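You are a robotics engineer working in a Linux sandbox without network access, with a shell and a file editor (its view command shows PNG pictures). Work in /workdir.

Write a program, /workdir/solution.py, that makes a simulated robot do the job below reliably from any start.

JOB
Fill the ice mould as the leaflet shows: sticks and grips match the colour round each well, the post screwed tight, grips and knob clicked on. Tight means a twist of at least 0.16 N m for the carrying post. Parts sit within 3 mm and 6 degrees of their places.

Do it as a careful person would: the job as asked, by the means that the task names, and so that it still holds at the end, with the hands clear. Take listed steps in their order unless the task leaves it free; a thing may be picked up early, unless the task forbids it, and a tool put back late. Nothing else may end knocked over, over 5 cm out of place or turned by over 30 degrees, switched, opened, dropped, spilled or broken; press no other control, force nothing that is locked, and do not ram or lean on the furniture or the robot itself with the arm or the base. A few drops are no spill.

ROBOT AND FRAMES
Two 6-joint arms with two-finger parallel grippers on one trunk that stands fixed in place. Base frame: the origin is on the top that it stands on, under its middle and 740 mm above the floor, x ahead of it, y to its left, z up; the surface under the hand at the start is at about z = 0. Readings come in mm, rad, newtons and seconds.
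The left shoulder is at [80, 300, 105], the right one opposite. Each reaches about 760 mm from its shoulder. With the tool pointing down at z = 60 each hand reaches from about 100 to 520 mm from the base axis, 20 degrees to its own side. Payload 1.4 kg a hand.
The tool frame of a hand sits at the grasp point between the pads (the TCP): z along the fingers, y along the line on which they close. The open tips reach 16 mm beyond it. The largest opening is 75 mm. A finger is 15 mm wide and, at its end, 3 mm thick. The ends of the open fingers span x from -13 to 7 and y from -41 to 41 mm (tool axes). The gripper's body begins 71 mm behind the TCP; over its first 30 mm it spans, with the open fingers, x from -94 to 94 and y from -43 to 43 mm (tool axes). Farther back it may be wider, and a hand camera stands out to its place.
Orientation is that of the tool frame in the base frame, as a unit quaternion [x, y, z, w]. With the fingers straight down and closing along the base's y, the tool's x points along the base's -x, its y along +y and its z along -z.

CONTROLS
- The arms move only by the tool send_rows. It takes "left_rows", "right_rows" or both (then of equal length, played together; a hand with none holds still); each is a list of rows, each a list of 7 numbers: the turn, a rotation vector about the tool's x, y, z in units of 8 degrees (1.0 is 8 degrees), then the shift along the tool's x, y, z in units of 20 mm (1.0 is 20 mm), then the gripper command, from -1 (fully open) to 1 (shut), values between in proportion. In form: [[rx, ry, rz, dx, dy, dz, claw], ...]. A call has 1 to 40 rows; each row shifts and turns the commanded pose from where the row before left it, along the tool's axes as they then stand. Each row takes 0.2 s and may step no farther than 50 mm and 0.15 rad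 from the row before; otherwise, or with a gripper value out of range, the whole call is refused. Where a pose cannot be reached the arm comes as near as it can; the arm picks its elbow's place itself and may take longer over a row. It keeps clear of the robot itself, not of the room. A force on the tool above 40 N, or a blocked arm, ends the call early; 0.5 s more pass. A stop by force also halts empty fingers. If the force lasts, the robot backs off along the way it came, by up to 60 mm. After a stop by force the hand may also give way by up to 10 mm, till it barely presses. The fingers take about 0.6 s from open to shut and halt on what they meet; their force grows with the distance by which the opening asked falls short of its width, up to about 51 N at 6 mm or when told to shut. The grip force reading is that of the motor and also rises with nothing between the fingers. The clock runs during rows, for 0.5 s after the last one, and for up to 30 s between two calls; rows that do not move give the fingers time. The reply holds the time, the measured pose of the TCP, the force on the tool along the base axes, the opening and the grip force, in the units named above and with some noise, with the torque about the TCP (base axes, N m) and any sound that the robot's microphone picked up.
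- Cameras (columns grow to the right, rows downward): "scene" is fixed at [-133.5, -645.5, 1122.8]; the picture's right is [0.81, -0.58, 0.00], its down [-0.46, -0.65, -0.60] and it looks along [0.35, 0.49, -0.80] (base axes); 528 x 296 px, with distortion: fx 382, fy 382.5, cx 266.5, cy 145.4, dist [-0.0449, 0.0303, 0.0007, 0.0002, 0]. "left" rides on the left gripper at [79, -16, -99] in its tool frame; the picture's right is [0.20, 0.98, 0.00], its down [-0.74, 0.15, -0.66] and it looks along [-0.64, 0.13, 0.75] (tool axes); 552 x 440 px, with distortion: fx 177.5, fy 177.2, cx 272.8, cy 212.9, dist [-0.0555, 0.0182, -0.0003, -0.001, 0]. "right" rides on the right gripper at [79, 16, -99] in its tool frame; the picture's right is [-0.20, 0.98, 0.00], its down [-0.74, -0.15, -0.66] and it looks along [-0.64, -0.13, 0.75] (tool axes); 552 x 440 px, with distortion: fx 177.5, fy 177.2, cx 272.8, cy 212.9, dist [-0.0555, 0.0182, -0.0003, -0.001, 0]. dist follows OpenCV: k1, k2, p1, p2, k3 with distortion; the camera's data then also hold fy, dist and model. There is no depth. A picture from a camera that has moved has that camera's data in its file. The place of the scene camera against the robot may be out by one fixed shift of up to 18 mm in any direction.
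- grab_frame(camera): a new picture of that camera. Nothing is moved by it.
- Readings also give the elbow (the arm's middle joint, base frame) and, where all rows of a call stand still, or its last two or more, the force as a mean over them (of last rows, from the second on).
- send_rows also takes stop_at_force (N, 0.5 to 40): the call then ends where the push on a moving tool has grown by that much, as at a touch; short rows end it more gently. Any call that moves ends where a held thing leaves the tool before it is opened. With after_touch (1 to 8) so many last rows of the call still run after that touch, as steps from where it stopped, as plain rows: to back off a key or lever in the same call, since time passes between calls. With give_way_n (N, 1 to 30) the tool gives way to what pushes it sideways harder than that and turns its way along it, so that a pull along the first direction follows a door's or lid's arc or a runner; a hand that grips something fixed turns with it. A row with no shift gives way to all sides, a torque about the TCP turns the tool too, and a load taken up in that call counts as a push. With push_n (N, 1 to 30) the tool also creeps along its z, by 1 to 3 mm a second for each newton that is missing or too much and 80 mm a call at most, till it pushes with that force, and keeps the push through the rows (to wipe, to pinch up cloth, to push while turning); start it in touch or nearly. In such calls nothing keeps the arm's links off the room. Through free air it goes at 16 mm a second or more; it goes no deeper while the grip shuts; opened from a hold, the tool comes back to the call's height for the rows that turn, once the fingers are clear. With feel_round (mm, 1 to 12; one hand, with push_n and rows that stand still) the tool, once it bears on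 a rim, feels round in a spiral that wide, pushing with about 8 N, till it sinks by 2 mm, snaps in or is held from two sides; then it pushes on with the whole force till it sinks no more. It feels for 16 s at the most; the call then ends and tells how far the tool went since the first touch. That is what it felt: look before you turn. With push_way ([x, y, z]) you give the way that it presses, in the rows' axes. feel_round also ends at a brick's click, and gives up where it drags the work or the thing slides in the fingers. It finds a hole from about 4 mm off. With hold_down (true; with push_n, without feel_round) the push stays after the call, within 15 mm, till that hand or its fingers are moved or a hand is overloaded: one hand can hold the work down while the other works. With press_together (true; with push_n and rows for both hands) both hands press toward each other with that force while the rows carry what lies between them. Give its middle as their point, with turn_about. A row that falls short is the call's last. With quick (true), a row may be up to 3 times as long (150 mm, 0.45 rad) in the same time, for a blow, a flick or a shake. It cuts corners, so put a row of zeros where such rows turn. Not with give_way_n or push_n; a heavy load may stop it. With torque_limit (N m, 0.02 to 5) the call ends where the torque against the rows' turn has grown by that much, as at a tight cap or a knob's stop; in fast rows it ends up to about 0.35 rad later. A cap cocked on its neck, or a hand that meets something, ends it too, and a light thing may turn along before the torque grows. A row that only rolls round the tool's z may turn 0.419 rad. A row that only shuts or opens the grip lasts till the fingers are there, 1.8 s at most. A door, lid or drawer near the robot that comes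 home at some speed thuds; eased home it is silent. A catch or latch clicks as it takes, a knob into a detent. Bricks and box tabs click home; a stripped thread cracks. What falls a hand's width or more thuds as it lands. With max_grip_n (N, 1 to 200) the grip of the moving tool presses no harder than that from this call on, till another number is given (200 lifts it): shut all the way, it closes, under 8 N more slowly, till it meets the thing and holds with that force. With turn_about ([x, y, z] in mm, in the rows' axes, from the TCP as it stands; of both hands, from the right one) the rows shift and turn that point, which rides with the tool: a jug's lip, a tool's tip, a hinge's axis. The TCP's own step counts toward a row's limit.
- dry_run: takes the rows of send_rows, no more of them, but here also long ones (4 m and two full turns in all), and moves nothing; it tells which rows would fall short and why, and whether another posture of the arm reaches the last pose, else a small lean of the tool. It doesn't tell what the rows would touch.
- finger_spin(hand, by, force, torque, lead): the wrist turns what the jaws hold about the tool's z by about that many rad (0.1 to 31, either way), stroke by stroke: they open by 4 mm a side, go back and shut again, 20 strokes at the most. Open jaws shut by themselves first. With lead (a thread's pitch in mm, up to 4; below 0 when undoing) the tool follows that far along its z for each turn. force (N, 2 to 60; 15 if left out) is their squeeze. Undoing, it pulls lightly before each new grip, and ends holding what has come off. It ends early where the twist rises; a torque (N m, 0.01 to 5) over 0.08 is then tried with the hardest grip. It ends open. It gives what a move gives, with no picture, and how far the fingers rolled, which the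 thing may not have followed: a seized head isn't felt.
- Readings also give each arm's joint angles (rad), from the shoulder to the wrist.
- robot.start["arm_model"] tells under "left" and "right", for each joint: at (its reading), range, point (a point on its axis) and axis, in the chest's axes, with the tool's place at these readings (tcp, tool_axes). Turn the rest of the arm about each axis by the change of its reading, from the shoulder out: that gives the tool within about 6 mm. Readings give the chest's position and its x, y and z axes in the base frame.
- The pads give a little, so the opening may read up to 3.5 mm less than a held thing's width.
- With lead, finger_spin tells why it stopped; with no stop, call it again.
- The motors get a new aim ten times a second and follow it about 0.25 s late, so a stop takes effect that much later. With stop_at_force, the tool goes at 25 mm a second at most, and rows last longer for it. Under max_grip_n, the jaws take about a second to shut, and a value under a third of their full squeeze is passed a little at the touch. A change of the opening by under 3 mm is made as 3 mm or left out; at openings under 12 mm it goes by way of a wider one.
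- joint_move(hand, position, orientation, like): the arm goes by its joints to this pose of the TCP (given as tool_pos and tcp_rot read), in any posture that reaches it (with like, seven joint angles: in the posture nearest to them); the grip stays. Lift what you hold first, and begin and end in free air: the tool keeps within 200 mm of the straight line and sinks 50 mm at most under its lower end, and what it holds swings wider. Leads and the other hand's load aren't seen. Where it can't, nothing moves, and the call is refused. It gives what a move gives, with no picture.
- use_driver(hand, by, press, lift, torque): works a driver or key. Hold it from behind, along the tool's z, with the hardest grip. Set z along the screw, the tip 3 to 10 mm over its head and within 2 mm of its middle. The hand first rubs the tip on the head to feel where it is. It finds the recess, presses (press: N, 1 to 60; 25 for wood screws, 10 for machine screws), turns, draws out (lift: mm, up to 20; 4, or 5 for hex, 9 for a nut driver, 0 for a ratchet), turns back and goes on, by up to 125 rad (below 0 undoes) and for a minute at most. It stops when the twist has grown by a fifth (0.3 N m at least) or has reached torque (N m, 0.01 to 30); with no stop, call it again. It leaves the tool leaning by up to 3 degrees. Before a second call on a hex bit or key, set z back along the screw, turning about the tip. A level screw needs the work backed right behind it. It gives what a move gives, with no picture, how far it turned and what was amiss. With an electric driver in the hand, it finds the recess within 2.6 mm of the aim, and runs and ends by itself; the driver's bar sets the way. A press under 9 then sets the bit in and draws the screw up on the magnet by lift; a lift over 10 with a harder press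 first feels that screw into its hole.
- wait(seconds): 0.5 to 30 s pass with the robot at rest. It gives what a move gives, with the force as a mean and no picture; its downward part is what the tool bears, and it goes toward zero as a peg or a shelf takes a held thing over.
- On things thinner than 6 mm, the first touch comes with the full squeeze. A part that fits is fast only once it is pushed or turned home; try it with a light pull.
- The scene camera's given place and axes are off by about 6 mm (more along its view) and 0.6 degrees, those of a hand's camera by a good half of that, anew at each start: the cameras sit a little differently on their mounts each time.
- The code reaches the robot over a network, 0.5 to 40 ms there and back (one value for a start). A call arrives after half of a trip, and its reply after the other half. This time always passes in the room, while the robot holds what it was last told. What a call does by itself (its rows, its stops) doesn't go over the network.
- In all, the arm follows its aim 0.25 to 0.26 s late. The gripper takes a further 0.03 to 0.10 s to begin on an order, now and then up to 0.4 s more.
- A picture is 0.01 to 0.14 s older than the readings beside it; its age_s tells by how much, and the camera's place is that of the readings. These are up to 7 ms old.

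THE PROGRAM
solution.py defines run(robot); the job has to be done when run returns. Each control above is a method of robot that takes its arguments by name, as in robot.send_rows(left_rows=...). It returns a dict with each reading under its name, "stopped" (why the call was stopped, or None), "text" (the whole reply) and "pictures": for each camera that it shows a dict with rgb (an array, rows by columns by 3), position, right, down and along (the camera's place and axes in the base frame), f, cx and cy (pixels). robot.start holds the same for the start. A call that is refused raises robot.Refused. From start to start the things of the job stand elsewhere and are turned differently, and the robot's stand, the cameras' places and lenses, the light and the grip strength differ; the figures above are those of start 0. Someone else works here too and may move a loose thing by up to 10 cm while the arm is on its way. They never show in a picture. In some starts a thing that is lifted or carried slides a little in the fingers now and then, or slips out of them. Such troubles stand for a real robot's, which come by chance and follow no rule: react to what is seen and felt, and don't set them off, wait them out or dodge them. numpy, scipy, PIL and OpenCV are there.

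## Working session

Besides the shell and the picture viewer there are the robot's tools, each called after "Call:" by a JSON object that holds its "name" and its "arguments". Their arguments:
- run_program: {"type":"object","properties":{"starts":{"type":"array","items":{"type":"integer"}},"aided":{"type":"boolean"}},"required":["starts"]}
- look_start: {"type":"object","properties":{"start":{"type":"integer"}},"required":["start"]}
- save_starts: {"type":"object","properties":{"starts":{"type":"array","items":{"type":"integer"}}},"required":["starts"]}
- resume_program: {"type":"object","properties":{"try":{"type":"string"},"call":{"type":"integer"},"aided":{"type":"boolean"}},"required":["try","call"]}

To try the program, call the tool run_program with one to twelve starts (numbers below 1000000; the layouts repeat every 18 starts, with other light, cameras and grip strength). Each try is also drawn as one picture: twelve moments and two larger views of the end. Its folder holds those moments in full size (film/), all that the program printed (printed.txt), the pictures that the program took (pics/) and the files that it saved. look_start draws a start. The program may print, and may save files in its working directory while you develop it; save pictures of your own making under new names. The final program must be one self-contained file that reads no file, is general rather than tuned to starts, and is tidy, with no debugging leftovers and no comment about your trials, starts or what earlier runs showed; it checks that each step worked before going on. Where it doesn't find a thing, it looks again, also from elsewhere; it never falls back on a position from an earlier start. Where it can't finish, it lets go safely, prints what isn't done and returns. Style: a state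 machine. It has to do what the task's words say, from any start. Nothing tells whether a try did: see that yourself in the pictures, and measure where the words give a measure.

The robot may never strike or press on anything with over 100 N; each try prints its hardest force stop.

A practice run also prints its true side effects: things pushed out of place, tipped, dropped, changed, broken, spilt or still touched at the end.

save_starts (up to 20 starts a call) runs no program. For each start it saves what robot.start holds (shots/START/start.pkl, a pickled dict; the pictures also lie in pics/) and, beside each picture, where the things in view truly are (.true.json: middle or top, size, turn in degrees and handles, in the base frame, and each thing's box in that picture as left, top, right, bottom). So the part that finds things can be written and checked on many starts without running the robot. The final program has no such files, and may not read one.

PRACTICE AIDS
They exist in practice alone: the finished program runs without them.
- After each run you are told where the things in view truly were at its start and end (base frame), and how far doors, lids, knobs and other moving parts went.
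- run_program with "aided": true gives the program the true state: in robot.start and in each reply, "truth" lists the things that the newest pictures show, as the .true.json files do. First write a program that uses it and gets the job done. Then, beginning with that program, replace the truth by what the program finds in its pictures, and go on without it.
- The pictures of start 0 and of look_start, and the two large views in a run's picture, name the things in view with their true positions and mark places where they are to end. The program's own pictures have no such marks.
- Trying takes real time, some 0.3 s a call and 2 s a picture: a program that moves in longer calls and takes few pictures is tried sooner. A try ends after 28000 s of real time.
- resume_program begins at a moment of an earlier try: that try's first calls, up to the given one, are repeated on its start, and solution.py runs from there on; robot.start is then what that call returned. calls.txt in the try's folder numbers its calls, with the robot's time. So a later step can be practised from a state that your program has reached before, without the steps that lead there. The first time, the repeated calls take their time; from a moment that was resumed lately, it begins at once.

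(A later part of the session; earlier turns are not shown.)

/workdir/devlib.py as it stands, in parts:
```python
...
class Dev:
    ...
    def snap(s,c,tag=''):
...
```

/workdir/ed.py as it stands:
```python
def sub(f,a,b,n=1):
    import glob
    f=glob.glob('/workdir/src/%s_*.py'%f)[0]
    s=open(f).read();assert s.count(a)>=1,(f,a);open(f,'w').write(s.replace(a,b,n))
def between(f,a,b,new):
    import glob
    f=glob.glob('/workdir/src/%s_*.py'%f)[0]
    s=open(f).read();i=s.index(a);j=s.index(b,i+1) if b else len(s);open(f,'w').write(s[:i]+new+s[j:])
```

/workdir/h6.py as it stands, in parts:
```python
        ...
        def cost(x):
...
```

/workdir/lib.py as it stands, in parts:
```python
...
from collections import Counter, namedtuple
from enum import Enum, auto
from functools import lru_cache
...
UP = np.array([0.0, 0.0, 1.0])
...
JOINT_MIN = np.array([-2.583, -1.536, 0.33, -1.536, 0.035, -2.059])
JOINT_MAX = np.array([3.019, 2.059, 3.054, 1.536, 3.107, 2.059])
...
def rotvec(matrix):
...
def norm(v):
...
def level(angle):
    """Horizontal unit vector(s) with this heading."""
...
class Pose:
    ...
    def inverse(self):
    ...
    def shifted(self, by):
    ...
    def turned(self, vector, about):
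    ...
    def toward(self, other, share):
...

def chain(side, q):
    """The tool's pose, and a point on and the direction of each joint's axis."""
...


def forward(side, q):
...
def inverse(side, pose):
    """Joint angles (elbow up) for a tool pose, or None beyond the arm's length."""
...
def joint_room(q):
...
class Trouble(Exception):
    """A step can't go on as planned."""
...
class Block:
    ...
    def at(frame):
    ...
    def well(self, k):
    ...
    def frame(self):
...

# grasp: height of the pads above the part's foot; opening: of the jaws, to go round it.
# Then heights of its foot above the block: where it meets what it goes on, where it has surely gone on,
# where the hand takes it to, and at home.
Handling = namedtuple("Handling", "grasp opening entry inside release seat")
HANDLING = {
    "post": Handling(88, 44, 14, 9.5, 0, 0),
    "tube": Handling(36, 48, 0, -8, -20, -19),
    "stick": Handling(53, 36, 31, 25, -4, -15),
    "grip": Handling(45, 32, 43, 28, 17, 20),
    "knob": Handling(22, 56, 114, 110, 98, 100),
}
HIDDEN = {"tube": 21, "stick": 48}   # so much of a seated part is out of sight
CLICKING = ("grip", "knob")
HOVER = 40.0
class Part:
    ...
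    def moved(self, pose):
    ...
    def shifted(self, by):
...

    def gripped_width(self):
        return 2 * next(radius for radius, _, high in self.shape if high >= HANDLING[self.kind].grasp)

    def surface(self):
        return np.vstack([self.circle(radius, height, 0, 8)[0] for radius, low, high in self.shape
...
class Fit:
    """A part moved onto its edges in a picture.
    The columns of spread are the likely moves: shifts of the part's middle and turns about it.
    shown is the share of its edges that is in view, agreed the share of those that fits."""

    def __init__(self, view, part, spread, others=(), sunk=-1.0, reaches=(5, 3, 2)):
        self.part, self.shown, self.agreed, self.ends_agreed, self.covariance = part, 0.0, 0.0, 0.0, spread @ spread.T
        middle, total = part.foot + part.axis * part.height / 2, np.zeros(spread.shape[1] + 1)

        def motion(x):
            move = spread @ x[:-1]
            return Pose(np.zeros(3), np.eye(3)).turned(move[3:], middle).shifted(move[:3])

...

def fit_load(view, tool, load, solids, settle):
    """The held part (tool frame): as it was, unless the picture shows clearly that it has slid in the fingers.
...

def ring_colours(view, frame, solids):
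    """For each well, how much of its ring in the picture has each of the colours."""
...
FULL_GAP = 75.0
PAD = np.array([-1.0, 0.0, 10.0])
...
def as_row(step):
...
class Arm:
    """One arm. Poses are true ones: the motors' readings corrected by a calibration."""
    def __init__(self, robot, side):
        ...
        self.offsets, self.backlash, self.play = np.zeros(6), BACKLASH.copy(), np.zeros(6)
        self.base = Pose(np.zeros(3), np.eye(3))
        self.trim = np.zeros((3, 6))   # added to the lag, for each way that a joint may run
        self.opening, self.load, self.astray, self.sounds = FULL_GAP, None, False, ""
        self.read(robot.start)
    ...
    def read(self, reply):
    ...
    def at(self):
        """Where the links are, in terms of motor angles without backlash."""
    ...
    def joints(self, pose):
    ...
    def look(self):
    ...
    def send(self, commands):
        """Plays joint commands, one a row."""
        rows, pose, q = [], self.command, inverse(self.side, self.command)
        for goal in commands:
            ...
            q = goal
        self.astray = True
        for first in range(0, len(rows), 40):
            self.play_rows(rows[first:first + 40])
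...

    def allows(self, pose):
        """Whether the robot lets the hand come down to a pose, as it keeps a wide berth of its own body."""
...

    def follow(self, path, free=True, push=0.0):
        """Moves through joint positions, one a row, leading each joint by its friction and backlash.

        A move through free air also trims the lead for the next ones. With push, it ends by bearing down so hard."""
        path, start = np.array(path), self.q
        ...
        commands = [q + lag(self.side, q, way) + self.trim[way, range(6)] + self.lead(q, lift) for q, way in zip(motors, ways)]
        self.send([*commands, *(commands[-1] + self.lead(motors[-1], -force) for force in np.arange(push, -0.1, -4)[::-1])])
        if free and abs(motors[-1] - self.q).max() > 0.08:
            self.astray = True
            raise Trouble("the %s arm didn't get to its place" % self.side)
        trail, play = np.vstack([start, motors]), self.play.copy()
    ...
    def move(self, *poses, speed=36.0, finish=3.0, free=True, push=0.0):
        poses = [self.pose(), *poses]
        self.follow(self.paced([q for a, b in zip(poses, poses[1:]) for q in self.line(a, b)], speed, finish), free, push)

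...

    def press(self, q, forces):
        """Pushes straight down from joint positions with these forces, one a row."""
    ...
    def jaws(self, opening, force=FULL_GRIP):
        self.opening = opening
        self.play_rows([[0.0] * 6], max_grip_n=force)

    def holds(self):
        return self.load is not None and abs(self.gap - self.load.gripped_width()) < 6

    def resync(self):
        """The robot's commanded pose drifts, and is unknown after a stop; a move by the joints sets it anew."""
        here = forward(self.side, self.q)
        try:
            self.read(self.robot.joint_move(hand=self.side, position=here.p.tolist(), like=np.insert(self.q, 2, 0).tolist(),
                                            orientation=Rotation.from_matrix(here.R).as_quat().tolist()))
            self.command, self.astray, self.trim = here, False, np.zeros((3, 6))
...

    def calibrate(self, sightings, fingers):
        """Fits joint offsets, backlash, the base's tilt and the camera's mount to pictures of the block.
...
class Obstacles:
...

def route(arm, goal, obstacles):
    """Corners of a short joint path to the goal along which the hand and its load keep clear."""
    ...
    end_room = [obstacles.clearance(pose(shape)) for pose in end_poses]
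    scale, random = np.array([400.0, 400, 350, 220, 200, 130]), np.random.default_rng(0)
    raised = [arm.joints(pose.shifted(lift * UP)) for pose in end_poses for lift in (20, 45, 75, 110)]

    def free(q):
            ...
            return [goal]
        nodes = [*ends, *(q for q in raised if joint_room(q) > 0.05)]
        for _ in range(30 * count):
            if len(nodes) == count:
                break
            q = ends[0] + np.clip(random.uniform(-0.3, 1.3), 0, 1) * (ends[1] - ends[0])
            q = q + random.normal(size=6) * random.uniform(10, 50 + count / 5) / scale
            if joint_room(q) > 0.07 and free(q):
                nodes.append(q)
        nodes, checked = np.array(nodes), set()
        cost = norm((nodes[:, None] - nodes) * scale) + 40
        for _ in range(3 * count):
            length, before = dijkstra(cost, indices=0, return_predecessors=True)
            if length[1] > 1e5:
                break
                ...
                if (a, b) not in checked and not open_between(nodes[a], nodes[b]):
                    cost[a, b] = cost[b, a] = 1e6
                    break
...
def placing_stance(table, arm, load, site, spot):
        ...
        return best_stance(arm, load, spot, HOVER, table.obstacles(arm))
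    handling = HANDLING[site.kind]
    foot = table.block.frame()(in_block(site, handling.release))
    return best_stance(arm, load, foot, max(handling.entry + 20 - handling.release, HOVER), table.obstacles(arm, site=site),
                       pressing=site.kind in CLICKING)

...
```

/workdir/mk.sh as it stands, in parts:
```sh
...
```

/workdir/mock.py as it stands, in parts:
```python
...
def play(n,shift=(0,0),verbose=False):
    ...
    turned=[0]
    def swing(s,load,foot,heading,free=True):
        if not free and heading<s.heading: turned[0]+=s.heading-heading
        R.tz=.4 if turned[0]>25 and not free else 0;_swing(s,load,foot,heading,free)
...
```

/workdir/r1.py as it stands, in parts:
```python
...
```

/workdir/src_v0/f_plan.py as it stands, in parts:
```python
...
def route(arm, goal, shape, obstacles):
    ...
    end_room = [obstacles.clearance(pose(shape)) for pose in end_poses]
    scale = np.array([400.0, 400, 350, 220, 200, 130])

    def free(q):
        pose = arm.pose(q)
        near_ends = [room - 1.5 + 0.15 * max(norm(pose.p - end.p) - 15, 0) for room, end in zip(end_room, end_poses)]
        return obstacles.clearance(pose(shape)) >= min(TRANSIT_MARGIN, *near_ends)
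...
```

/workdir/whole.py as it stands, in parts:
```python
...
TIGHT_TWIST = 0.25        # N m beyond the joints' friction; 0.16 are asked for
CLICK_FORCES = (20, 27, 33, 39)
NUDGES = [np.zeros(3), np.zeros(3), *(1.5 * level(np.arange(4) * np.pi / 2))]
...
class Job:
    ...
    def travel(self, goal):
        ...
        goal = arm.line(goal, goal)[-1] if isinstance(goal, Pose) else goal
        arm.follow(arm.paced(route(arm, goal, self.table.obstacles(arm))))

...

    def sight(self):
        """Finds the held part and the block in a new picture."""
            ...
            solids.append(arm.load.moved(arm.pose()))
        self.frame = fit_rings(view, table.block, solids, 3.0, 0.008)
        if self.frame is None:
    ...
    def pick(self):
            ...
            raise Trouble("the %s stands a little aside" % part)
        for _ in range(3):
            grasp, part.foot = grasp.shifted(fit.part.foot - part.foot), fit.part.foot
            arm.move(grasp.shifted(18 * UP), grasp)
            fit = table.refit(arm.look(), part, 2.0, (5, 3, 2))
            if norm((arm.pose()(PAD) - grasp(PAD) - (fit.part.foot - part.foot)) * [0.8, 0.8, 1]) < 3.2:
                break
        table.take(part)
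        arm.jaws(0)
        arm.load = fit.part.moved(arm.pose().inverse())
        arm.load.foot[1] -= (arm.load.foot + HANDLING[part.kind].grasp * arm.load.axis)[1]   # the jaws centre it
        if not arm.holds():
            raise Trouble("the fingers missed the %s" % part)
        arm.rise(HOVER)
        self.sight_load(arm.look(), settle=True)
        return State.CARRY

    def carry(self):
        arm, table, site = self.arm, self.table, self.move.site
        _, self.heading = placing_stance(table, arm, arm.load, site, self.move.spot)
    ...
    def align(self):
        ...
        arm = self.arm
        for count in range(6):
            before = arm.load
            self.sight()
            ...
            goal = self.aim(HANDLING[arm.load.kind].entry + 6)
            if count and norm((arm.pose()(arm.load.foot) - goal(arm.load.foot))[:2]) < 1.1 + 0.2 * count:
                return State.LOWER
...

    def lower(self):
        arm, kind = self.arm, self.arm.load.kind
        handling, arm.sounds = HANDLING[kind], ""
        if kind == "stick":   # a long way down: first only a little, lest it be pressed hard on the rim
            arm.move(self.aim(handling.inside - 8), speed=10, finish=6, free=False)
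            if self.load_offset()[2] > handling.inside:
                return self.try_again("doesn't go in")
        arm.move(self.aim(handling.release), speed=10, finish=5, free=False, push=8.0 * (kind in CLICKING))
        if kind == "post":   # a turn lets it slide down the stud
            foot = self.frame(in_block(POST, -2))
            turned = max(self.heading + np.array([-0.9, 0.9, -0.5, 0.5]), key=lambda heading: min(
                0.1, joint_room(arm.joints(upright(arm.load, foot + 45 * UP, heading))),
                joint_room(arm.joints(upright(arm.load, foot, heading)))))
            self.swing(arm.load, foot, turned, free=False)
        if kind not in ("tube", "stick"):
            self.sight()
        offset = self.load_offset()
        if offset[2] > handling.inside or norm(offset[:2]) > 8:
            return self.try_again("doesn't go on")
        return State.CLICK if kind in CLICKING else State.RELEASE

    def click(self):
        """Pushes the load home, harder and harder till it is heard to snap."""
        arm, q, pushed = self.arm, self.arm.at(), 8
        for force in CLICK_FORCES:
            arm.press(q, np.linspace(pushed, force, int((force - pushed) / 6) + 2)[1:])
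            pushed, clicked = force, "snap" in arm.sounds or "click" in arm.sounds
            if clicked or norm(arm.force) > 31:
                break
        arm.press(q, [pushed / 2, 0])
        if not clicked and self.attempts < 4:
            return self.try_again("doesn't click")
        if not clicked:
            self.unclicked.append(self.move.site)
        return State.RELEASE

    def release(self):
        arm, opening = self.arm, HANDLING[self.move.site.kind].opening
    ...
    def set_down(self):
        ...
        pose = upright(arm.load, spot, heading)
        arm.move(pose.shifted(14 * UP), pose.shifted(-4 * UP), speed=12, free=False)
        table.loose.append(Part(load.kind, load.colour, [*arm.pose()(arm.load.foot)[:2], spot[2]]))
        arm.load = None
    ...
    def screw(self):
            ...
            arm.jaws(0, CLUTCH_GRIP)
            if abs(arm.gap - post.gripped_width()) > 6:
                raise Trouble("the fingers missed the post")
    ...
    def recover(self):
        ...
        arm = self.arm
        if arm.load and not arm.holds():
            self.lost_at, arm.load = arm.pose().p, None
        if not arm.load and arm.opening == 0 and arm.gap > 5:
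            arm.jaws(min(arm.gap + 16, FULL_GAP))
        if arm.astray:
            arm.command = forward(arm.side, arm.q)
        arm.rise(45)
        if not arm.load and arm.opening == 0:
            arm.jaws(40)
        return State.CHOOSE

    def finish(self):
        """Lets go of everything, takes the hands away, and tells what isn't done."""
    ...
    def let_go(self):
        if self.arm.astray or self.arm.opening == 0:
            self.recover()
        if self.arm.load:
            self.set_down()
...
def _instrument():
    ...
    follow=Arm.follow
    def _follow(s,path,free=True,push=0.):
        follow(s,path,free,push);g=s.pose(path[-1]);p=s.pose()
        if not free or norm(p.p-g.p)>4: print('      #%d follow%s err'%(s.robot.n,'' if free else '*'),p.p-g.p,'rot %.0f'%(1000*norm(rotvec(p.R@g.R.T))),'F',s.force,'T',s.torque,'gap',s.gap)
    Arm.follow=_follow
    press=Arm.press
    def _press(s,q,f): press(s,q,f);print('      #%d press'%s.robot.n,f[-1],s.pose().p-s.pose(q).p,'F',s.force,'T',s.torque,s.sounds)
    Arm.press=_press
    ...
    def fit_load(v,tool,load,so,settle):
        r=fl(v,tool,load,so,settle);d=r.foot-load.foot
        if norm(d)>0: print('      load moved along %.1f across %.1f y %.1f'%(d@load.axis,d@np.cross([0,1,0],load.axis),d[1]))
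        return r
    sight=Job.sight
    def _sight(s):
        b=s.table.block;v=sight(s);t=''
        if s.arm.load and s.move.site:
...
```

```bash
cd /workdir && cp -r src src_020 && python3 - <<'E'
from ed import *
# ---- parts
between('c','# grasp: height of the pads','HIDDEN =','''# grasp: height of the pads above the part's foot; opening: of the jaws, to go round it.
# Then heights of its foot above the block: where it meets what it goes on, and at home; and the steps by which
# it is lowered, each as the height aimed at and the height that it has to get below.
Handling = namedtuple("Handling", "grasp opening entry seat steps")
HANDLING = {
    "post": Handling(88, 44, 14, 0, ((6.5, 10.5), (1, 9))),
    "tube": Handling(36, 48, 0, -19, ((-8, -4), (-20, -14))),
    "stick": Handling(53, 36, 31, -15, ((22.5, 26.5), (-4, 4))),
    "grip": Handling(45, 32, 43, 20, ((24, 27.9),)),
    "knob": Handling(22, 56, 114, 100, ((106.5, 110.5), (100, 107))),
}
''')
between('c','    def gripped_width','    def surface','''    def width(self, height):
        """What the pads feel at this height over the foot."""
        return 2 * max((radius for radius, low, high in self.shape if low - 4 < height < high + 6), default=-FULL_GAP)

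''')
sub('c','''    shown is the share of its edges that is in view, agreed the share of those that fits."""''','''    shown is the share of its edges that is in view, agreed the share of those that fits,
    and ends_agreed the same for the edges that the third move shifts."""''')
between('c','def fit_load','def ring_colours','''def slides(load, gap):
    """How far a held part (tool frame) may have slid along its axis, going by the gap between the fingers."""
    height = (PAD - load.foot) @ load.axis
    return [slide for slide in (0, 3.5, *np.arange(-3.5, -30, -3.5)) if abs(load.width(height - slide) - gap) < 5]


def fit_load(view, tool, load, solids, settle):
    """The held part (tool frame): as it was, unless the picture shows clearly that it has slid or swivelled.

    With settle, a good fit close by is taken as well."""
    part, jaws, pad = load.moved(tool), tool.R[:, 1], tool(PAD)
    moves = np.vstack([np.array([np.cross(jaws, part.axis), jaws, part.axis]).T, np.zeros((3, 3))])
    fits = {slide: Fit(view, part.shifted(slide * part.axis), moves * [1.3 if settle else 0.6, 0.4, 1.2], solids)
            for slide in slides(load, view.gap)}
    best, stay = max(fits.values(), key=lambda fit: fit.ends_agreed * (fit.shown > 0.15)), fits.get(0)
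    if stay is None or best.shown > 0.15 and best.ends_agreed > max(0.5, stay.ends_agreed + 0.25):
        return best.part.moved(tool.inverse())
    if settle:
        return stay.part.moved(tool.inverse()) if stay.agreed > 0.62 else load
    moves = np.column_stack([moves * [0.3, 0.4, 1.0], 0.05 * np.r_[np.cross(jaws, part.middle() - pad), jaws]])
    best = max((Fit(view, part.moved(STILL.turned(angle * jaws, pad)), moves, solids) for angle in (0, 0.06, -0.06)),
               key=lambda fit: fit.agreed)
    if best.shown > 0.48 and best.agreed > max(0.75, stay.agreed - 0.02) and norm(best.part.foot - part.foot) > 1.2:
        return best.part.moved(tool.inverse())
    return load


''')
sub('c','''    def width(self''','''    def middle(self):
        return self.foot + self.axis * self.height / 2

    def width(self''')
sub('c',"middle, total = part.foot + part.axis * part.height / 2,","middle, total = part.middle(),")
sub('c',"return Pose(np.zeros(3), np.eye(3)).turned(move[3:]","return STILL.turned(move[3:]")
sub('a','''def chain(side, q):''','''STILL = Pose(np.zeros(3), np.eye(3))


def chain(side, q):''')
sub('e',"self.base = Pose(np.zeros(3), np.eye(3))","self.base = STILL")
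# ---- arm
between('e','        rows, pose, q = [], self.command, inverse','    def allows','''        poses, q = [self.command], inverse(self.side, self.command)
        for goal in commands:
            goal = np.clip(goal, JOINT_MIN - [0, 0, 0.06, 0, 0, 0], JOINT_MAX - 0.003)
            whole = poses[-1].inverse() @ forward(self.side, goal)
            pieces = int(max(norm(whole.p) / 46, norm(rotvec(whole.R)) / 0.14)) + 1
            poses += [forward(self.side, q + (goal - q) * piece / pieces) for piece in range(1, pieces + 1)]
            q = goal
        for first in range(1, len(poses), 40):
            self.play_rows(poses[first:first + 40])

    def play_rows(self, poses, **options):
        claw = float(1 - 2 * self.opening / FULL_GAP)
        rows = [[*as_row(before.inverse() @ after), claw] for before, after in zip([self.command, *poses], poses)]
        reply = self.robot.send_rows(**{self.side + "_rows": rows}, **options)
        self.read(reply)
        self.command = poses[-1]
        if reply["stopped"] or "short by" in reply["text"]:
            self.command = forward(self.side, self.q)
            raise Trouble("the %s arm was held up: %s" % (self.side, reply["stopped"] or "out of reach"))

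''')
sub('e',"""            self.astray = True
            raise Trouble("the %s arm didn't get""","""            raise Trouble("the %s arm didn't get""")
sub('e','self.opening, self.load, self.astray, self.sounds = FULL_GAP, None, False, ""','self.opening, self.load, self.sounds = FULL_GAP, None, ""')
sub('e','self.play_rows([[0.0] * 6], max_grip_n=force)','self.play_rows([self.command], max_grip_n=force)')
sub('e','return self.load is not None and abs(self.gap - self.load.gripped_width()) < 6','return self.load is not None and bool(slides(self.load, self.gap))')
between('e','        try:\n            self.read(self.robot.joint_move','    def calibrate','''        with suppress(self.robot.Refused):
            self.read(self.robot.joint_move(hand=self.side, position=here.p.tolist(), like=np.insert(self.q, 2, 0).tolist(),
                                            orientation=Rotation.from_matrix(here.R).as_quat().tolist()))
            self.command, self.trim = here, np.zeros((3, 6))

''')
sub('e','"""The robot\'s commanded pose drifts, and is unknown after a stop; a move by the joints sets it anew."""','"""The robot\'s commanded pose drifts from the sum of the rows; a move by the joints sets it anew."""')
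sub('a','from enum import','from contextlib import suppress\nfrom enum import')
sub('e','def follow(self, path, free=True, push=0.0):','def follow(self, path, free=True):')
sub('e','A move through free air also trims the lead for the next ones. With push, it ends by bearing down so hard.','A move through free air also trims the lead for the next ones.')
sub('e',"self.send([*commands, *(commands[-1] + self.lead(motors[-1], -force) for force in np.arange(push, -0.1, -4)[::-1])])","self.send([*commands, commands[-1]])")
sub('e',"free=True, push=0.0):\n        poses","free=True):\n        poses")
sub('e',"speed, finish), free, push)","speed, finish), free)")
sub('e','''    def press(self''','''    def rock(self, pose, point, heading):
        """Rocks the hand at a pose about a point, sideways and then back and forth."""
        turns = [angle * level(heading + way) for way in (0, np.pi / 2) for angle in (0.03, 0.06, 0, -0.06, -0.03, 0)]
        self.follow([q for q in (self.joints(pose.turned(turn, point)) for turn in turns) if joint_room(q) > -0.01], free=False)

    def press(self''')
# ---- route
sub('f','def route(arm, goal, obstacles):','def route(arm, goal, obstacles, random):')
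sub('f','''    scale, random = np.array([400.0, 400, 350, 220, 200, 130]), np.random.default_rng(0)
    raised = [arm.joints(pose.shifted(lift * UP)) for pose in end_poses for lift in (20, 45, 75, 110)]
''','''    scale = np.array([400.0, 400, 350, 220, 200, 130])
    raised = [arm.joints(pose.shifted(lift * UP)) for pose in end_poses for lift in (20, 45, 75, 110)]
    raised += [arm.joints(end_poses[0].toward(end_poses[1], share).shifted(lift * UP))
               for share in (0.25, 0.5, 0.75) for lift in (0, 45, 100)]
''')
sub('f','''        nodes = [*ends, *(q for q in raised if joint_room(q) > 0.05)]
''','''        nodes = [*ends, *(q for q in raised if joint_room(q) > 0.05 and free(q))]
''')
sub('f','''            q = ends[0] + np.clip(random.uniform(-0.3, 1.3), 0, 1) * (ends[1] - ends[0])
''','''            q = ends[0] + np.clip(random.uniform(-0.3, 1.3), 0, 1) * (ends[1] - ends[0])
            q = nodes[random.integers(len(nodes))] if random.random() < 0.3 else q
''')
sub('f','''        cost = norm((nodes[:, None] - nodes) * scale) + 40
''','''        cost = norm((nodes[:, None] - nodes) * scale) ** (1.0 + count / 600) + 40   # in a maze, short hops do better
''')
sub('f',"if length[1] > 1e5:","if length[1] >= 1e9:")
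sub('f',"= cost[b, a] = 1e6","= cost[b, a] = 1e9")
# ---- table
sub('g','''    handling = HANDLING[site.kind]
    foot = table.block.frame()(in_block(site, handling.release))
    return best_stance(arm, load, foot, max(handling.entry + 20 - handling.release, HOVER), table.obstacles(arm, site=site),
                       pressing=site.kind in CLICKING)''','''    handling, clicking = HANDLING[site.kind], site.kind in CLICKING
    lowest = handling.seat - 2 if clicking else handling.steps[-1][0]
    return best_stance(arm, load, table.block.frame()(in_block(site, lowest)), max(handling.entry + 20 - lowest, HOVER),
                       table.obstacles(arm, site=site), clicking)''')
# ---- task
sub('t',"CLICK_FORCES = (20, 27, 33, 39)","CLICK_FORCES = (15, 21, 27, 33)")
sub('t',"self.table.obstacles(arm))))","self.table.obstacles(arm), self.random)))")
between('t','    def sight(self):','        self.frame = fit_rings','''    def sight(self, load_too=True):
        """Finds the block, and the held part, in a new picture."""
        arm, table = self.arm, self.table
        view, solids = arm.look(), table.solids()
        if arm.load:
            if load_too:
                self.sight_load(view)
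            solids.append(arm.load.moved(arm.pose()))
''')
between('t','        for _ in range(3):\n            grasp, part.foot','        arm.rise(HOVER)\n','''        for _ in range(3):
            grasp, part.foot = grasp.shifted(fit.part.foot - part.foot), fit.part.foot
            arm.move(grasp.shifted(18 * UP), grasp)
            if abs(grasp.inverse()(arm.pose()(PAD))[1]) > 4.5:
                raise Trouble("the fingers don't get round the %s" % part)
            close = table.refit(arm.look(), part, 2.0, (5, 3, 2))
            fit = close if close.agreed > 0.45 else fit
            if norm((arm.pose()(PAD) - grasp(PAD) - (fit.part.foot - part.foot)) * [0.8, 0.8, 1]) < 3.2:
                break
        table.take(part)
        arm.jaws(0)
        height, load = HANDLING[part.kind].grasp, fit.part.moved(arm.pose().inverse())
        if abs(arm.gap - load.width(height)) > 5:
            self.lost_at = part.foot
            raise Trouble("the fingers missed the %s" % part)
        load.foot[1] -= (load.foot + height * load.axis)[1]   # the jaws centre it
        arm.load, arm.sounds = load, ""
''')
sub('t',"for count in range(6):\n            before","for count in range(7):\n            before")
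sub('t',"< 1.1 + 0.2 * count:","< 1.2 + 0.09 * count ** 2:")
between('t','    def lower(self):','    def release','''    def lower(self):
        """Lowers the load gently past the rim that it has to clear, and on; where it catches it is rocked."""
        arm, kind = self.arm, self.arm.load.kind
        for step, (height, limit) in enumerate(HANDLING[kind].steps):
            pose = self.aim(height)
            arm.move(pose, speed=5 + 4 * step, finish=4, free=False)
            for rocked in (False, True):
                if step == 0:
                    self.sight(load_too=kind not in HIDDEN)
                offset = self.load_offset()
                if offset[2] < limit and norm(offset[:2]) < 7:
                    break
                if rocked or norm(offset[:2]) > 7:
                    return self.try_again("doesn't go into place")
                arm.rock(pose, pose(arm.load.foot) + (offset[2] - height) * UP, self.heading)
        return State.CLICK if kind in CLICKING else State.RELEASE

    def click(self):
        """Pushes the load home, harder and harder till it is heard to snap."""
        arm, q, pushed = self.arm, self.arm.at(), 0
        with suppress(Trouble):   # a hard push may count as a blocked arm
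            for force in CLICK_FORCES:
                arm.press(q, np.linspace(pushed, force, int((force - pushed) / 6) + 2)[1:])
                pushed = force
                if arm.heard_click() or norm(arm.force) > 31:
                    break
        arm.press(q, [pushed / 2, 0])
        if not arm.heard_click():
            if self.attempts < 4:
                return self.try_again("doesn't click")
            self.unclicked.append(self.move.site)
        return State.RELEASE

''')
sub('e','''    def resync''','''    def heard_click(self):
        return "snap" in self.sounds or "click" in self.sounds

    def resync''')
sub('t','''        arm.move(pose.shifted(14 * UP), pose.shifted(-4 * UP), speed=12, free=False)
''','''        arm.move(pose.shifted(8 * UP), speed=12)
        for depth in range(5, 26, 5):
            arm.move(pose.shifted(-depth * UP), speed=6, finish=5, free=False)
            if arm.pose().p[2] - pose.p[2] + depth > 2.5:   # it stands
                break
''')
sub('t',"abs(arm.gap - post.gripped_width()) > 6",'abs(arm.gap - post.width(HANDLING["post"].grasp)) > 6')
between('t','        if arm.load and not arm.holds():','    def finish','''        if arm.load and not arm.holds():
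            self.lost_at, arm.load = arm.pose().p, None
        if not arm.load and arm.opening == 0 and arm.gap > 2:
            arm.jaws(min(arm.gap + 8, FULL_GAP))
        arm.rise(45)
        if arm.load:
            self.sight_load(arm.look())
        else:
            arm.jaws(max(arm.opening, 40))
        return State.CHOOSE

''')
sub('t',"if self.arm.astray or self.arm.opening == 0:\n            self.recover()","self.recover()")
sub('t',"self.recover()\n        if self.arm.load:","self.recover()\n        if self.arm.load:")
# dev
sub('z',"def _follow(s,path,free=True,push=0.):\n        follow(s,path,free,push)","def _follow(s,path,free=True):\n        follow(s,path,free)")
sub('z',"def _sight(s):\n        b=s.table.block;v=sight(s)","def _sight(s,**k):\n        b=s.table.block;v=sight(s,**k)")
sub('z',"% (d@load.axis" if False else "y %.1f'%(d@load.axis,d@np.cross([0,1,0],load.axis),d[1]))","y %.1f pivot %.1f'%(d@load.axis,d@np.cross([0,1,0],load.axis),d[1],np.degrees(np.cross(load.axis,r.axis)[1])))")
sub('z',"    press=Arm.press\n","    rock=Arm.rock\n    def _rock(s,*a): print('      ROCK',s.load.kind);rock(s,*a)\n    Arm.rock=_rock\n    press=Arm.press\n")
E
grep -n "astray\|gripped_width\|\.release\|\.inside" src/*.py; ./mk.sh dev ''; cat mock.py | head -70
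```

```text
src/e_arm.py:190:        astray = sum(norm(steps @ jacobian(self.side, goal, p)[:3].T - 8 * UP) for p in (pose.p, pose(point)))
src/e_arm.py:191:        return goal + steps[astray.argmin()]
"""kinematic mock: true layout, no vision"""
import sys,json,glob,pickle,time,numpy as np
src=open('/workdir/lib.py').read()+open('/workdir/src/t_task.py').read()
S={'__name__':'sol'};exec(compile(src,'solution.py','exec'),S);globals().update({k:v for k,v in S.items() if not k.startswith('__')})
np.set_printoptions(precision=2,suppress=True,linewidth=200)
def layout(s,shift=(0,0)):
    T={}
    for f in glob.glob(f'/workdir/shots/{s}/pics/*.true.json'):
        for t in json.load(open(f))['things']: T[(t['name'],tuple(t['centre']))]=t
    T=list(T.values());b=[t for t in T if 'block' in t['name']][0];B=Block(b['centre'][0]+shift[0],b['centre'][1]+shift[1],np.radians(b['yaw']+120))
    P=[]
    for t in T:
        n=t['name'].split()
        if n[1] in('stick','post','knob'): P.append(Part(n[1],{'cucumber':'green','carrot':'orange','beetroot':'purple'}.get(n[0]),[*t['centre'][:2],4]))
    st=[t for t in T if 'stick' in t['name']][0];R=rot_z(np.radians(st['yaw']+90))
    P+=[Part('tube',None,p.foot+R@[-135,0,0]) for p in P if p.kind=='stick']
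    po=[t for t in T if 'post' in t['name']][0];R=rot_z(np.radians(po['yaw']+90));kn=[p for p in P if p.kind=='knob'][0];d=unit(np.array([*po['centre'][:2],4])-kn.foot);e=np.cross(d,UP)
    g=[t for t in T if t['name']=='green grip'][0];g=np.array([*g['centre'][:2],4.])
    for (i,j),c in zip([(0,0),(0,1),(0,-1),(-1,0),(-1,1),(-1,-1)],['green','orange','purple','green','purple','orange']): P.append(Part('grip',c,g+60*i*e+75*j*d))
    return B,P
def body_room(h,p):
    o=[]
    for c,r in (((91,-19*SIDE[h],-82),72),((-1,41,-10),73),((-1,-41,-10),73),((0,59,-55),70),((0,-59,-55),70)):
        for y in (300,-300):
            Q=p(np.array(c,float))-[65,y,0];o.append(np.hypot(norm(Q[:2]),max(Q[2]-99,0))-r)
    return min(o)
class Robot:
    class Refused(Exception): pass
    def __init__(s,n):
        s.start=pickle.load(open(f'/workdir/shots/{n}/start.pkl','rb'));s.t=0;s.calls=0;s.pics=0
        s.q={h:np.delete(np.array(s.start[h+'_joint angles']),2) for h in SIDE};s.cmd={};s.gap={h:75. for h in SIDE};s.tz=0;s.width=0;s.trace=[]
    def reply(s):
        r=dict(stopped=None,text='')
        for h in SIDE: r.update({h+'_joint angles':np.insert(s.q[h],2,0),h+'_tool_pos':forward(h,s.q[h]).p,h+'_finger_gap':s.gap[h],h+'_contact_force':[0,0,0],h+'_torque':[0,0,s.tz]})
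        return r
    def send_rows(s,left_rows=None,right_rows=None,**kw):
        h='left' if left_rows else 'right';rows=left_rows or right_rows;assert len(rows)<=40
        for r in rows:
            assert norm(np.array(r[3:6]))*20<=50 and np.radians(8)*norm(np.array(r[:3]))<=.15,r
            s.cmd[h]=s.cmd[h]@Pose(np.array(r[3:6])*20,rot(np.radians(8)*np.array(r[:3])));c=inverse(h,s.cmd[h])
            if body_room(h,s.cmd[h])<0: print('   BODY',h,s.cmd[h].p,round(body_room(h,s.cmd[h])))
            s.q[h]=np.clip(s.q[h],c-lag(h,c,1),c-lag(h,c,-1));s.gap[h]=(1-r[6])*37.5 or s.width
        s.t+=.2*len(rows)+.5+(.5 if kw else 0);s.calls+=1
        return s.reply()
    def dry_run(s,**kw):
        h='left' if 'left_rows' in kw else 'right';p=s.cmd[h];s.dry=getattr(s,'dry',0)+1
        bad=[]
        for k,r in enumerate(kw[h+'_rows']):
            p=p@Pose(np.array(r[3:6])*20,rot(np.radians(8)*np.array(r[:3])))
            if body_room(h,p)<0: bad.append(str(k+1))
        return dict(text='would fall short: row '+', '.join(bad) if bad else '')
    def joint_move(s,hand,position,orientation,like): s.t+=.7;s.cmd[hand]=Pose(position,Rotation.from_quat(orientation).as_matrix());return s.reply()
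    def grab_frame(s,camera): s.pics+=1;return dict(pictures=s.start['pictures'])
def play(n,shift=(0,0),verbose=False):
    B,P=layout(n,shift);R=Robot(n);job=Job(R);log=[];cpu={}
    for h,a in job.arms.items(): R.cmd[h]=a.command
    vis=[];MARG=Counter()
    def rt(arm,goal,ob):
        t=time.process_time();r=_route(arm,goal,ob);t=time.process_time()-t
        if t>.7: MARG['%s%s'%(state.name,job.move.site and job.move.site.kind)]+=round(t,1)
        return r
    S['route']=rt
    def rings(view,block,solids=(),*a):
        o=np.tile(level(np.arange(60)*np.pi/30),(6,1));pts=np.repeat(block.well(np.arange(6)),60,0)+RING_RADIUS*o
        if job.move.site and job.arm.load: vis.append((int(view.shows(pts,view.pixels(pts),solids,2.).sum()),job.move.site))
        return B.frame()
    S['fit_rings']=rings;S['find_block']=lambda *a:B.frame();S['fit_fingers']=lambda *a:None
    S['ring_colours']=lambda *a:np.tile(np.eye(3),(2,1));S["fit_load"]=lambda v,t,l,*a:l
    class F:
        def __init__(s,v,p,*a,**k): s.part,s.shown,s.agreed=Part(p.kind,p.colour,p.foot,p.axis),1,1
```

```bash
cd /workdir && export OMP_NUM_THREADS=1; sed -n 70,100p mock.py; sed -i 's/def rt(arm,goal,ob):/def rt(arm,goal,ob,rnd):/; s/r=_route(arm,goal,ob)/r=_route(arm,goal,ob,rnd)/; s/gripped_width()/width(HANDLING[job.move.part.kind].grasp)/' mock.py; cat >> r1.py <<'E'
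for k in range(3):
    t=time.time();r=route(arm,goal,ob,np.random.default_rng(k));print(len(r),[arm.pose(q).p.round() for q in r],time.time()-t)
E
python3 r1.py | tail -3
```

```text
        def __init__(s,v,p,*a,**k): s.part,s.shown,s.agreed=Part(p.kind,p.colour,p.foot,p.axis),1,1
    S['Fit']=F
    def search(views,kind,colour,count,known,block):
        return [p for p in P if (p.kind,p.colour)==(kind,colour) and p not in known and sum(bool(steep(v,p.foot)) for v in views)>=1][:count]
    S['search_parts']=search
    Arm.calibrate=lambda s,*a:(B,0.)
    def press(s,q,f): s.sounds='snap';R.t+=.2*len(f)+.7
    Arm.press=press
    turned=[0]
    def swing(s,load,foot,heading,free=True):
        if not free and heading<s.heading: turned[0]+=s.heading-heading
        R.tz=.4 if turned[0]>25 and not free else 0;_swing(s,load,foot,heading,free)
    Job.swing=swing
    state=State.START
    while state:
        t=time.process_time();t0=R.t
        if state==State.PICK: R.width=job.move.part.gripped_width()
        if state==State.SCREW: R.width=27
        try: new=getattr(job,state.name.lower())()
        except Trouble as e:
            print('   TROUBLE',state.name,e);job.troubles+=1;new=State.RECOVER if job.troubles<4 else State.FINISH
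        c=cpu.setdefault(state.name,[0,0]);c[0]+=time.process_time()-t;c[1]+=R.t-t0
        if state==State.CHOOSE and new==State.PICK:
            m=job.move;log.append('%s%s%s:%d/%d'%(m.part.kind[:2],m.side[0].upper(),m.site.well if m.site else '>',m.merit,np.degrees(np.arccos(-m.grasp.R[2,2]))))
        state=new
    print(n,shift,'sim %.0f cpu %.0f calls %d pics %d'%(R.t,sum(c[0] for c in cpu.values()),R.calls,R.pics),'dry',getattr(R,'dry',0),'margins',dict(MARG),'minvis',[(v,s.kind,s.well) for v,s in sorted(vis,key=lambda t:t[0])[:2]],'\n   ',' '.join(log))
    if verbose: print({k:np.round(v,1).tolist() for k,v in cpu.items()})
_fo=Arm.follow;Arm.follow=lambda s,p,free=True,push=0:_fo(s,p,free)
_swing=Job.swing;_route=route
if __name__=='__main__':
    for a in sys.argv[1:]:
3 [array([281.,  42., 200.]), array([233., 437., 281.]), array([210., 470., 220.])] 0.09416556358337402
4 [array([306., -45., 169.]), array([307., 158., 254.]), array([273., 459., 236.]), array([210., 470., 220.])] 0.178757905960083
2 [array([257., 185., 222.]), array([210., 470., 220.])] 0.11922264099121094
```

```bash
cd /workdir && export OMP_NUM_THREADS=1; grep -n "job.move.part.width\|gripped" mock.py; sed -i 's/job.move.part.gripped_width()/job.move.part.width(HANDLING[job.move.part.kind].grasp)/' mock.py; (timeout 500 python3 mock.py 2 8 > /tmp/m1.txt 2>&1 & timeout 500 python3 mock.py 5 14 > /tmp/m2.txt 2>&1; wait); cut -c1-330 /tmp/m1.txt /tmp/m2.txt | tail -30
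cat > e15.py <<'E'
_aim=Job.aim;_lo=Job.lower
def _lower(s):
    k=s.arm.load.kind;rnd=np.random.default_rng(int(s.robot.t*10))
    if s.attempts<(3 if k in('post','knob') else 1):
        off=rnd.uniform(1.0,4.0)*level(rnd.uniform(0,6.3));Job.aim=lambda s,h:_aim(s,h).shifted(off)
        s.arm.arrive(s.aim(HANDLING[k].entry+6),s.arm.load.foot);o=s.load_offset()
    else: off=np.zeros(3);o=s.load_offset()
    a=s.attempts
    try: r=_lo(s)
    finally: Job.aim=_aim
    print('TRIAL',k,'attempt',a,'off %.1f'%norm(off),'o %.1f'%norm(o[:2]),r.name)
    if k in('post','knob') and a<2 and r is not State.ALIGN and not s.arm.heard_click(): return s.try_again('x')
    return r
Job.lower=_lower
_CFG["stop"]=lambda j,s:j.robot.t>1400 or j.troubles>6
E
./mk.sh dev "$(cat e15.py)"
```

```text
86:        if state==State.PICK: R.width=job.move.part.width(HANDLING[job.move.part.kind].grasp)
The mould is filled.
2 (0, 0) sim 687 cpu 7 calls 262 pics 163 dry 88 margins {} minvis [(98, 'grip', 0), (100, 'grip', 0)] 
    poRNone:18/21 tuR4:17/25 tuL5:7/41 tuL3:15/33 tuL0:16/29 tuL2:17/25 tuL1:18/25 stL4:14/45 stL5:15/33 stL3:17/21 stL0:18/21 stL2:18/21 stL1:18/21 grR0:16/17 grR1:17/21 grR5:17/21 grR2:17/21 grR4:17/21 grR3:17/21 knRNone:17/21
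The mould is filled.
8 (0, 0) sim 674 cpu 6 calls 268 pics 163 dry 11 margins {} minvis [(95, 'grip', 0), (96, 'stick', 5)] 
    poRNone:18/21 tuR5:17/13 tuR4:17/25 tuL0:11/37 tuL3:16/33 tuL1:17/25 tuL2:18/25 stR5:18/21 stL4:11/45 stL0:17/33 stL3:17/29 stL1:18/21 stL2:18/21 grR0:17/21 grR5:17/21 grR1:17/21 grR4:17/21 grR2:17/21 grR3:17/21 knRNone:17/21
The mould is filled.
5 (0, 0) sim 679 cpu 6 calls 275 pics 164 dry 24 margins {} minvis [(89, 'stick', 5), (92, 'stick', 5)] 
    poRNone:18/21 tuL5:15/17 tuL4:15/13 tuL0:15/13 tuL3:17/25 tuL1:17/25 tuL2:18/25 stL5:16/21 stL4:18/21 stL0:18/21 stL3:18/21 stL1:18/21 stL2:18/21 grR0:17/21 grR1:17/21 grR5:17/21 grR2:17/21 grR4:17/21 grR3:17/21 knRNone:16/25
The mould is filled.
14 (0, 0) sim 671 cpu 6 calls 264 pics 163 dry 12 margins {} minvis [(95, 'stick', 4), (95, 'grip', 0)] 
    poRNone:18/21 tuR5:17/13 tuR4:17/25 tuL0:13/45 tuL3:16/33 tuL1:17/25 tuL2:18/25 stR5:18/21 stL4:9/45 stL0:17/33 stL3:16/29 stL1:18/21 stL2:18/21 grR0:17/21 grR5:17/21 grR1:17/21 grR4:17/21 grR2:17/21 grR3:17/21 knRNone:17/21
```

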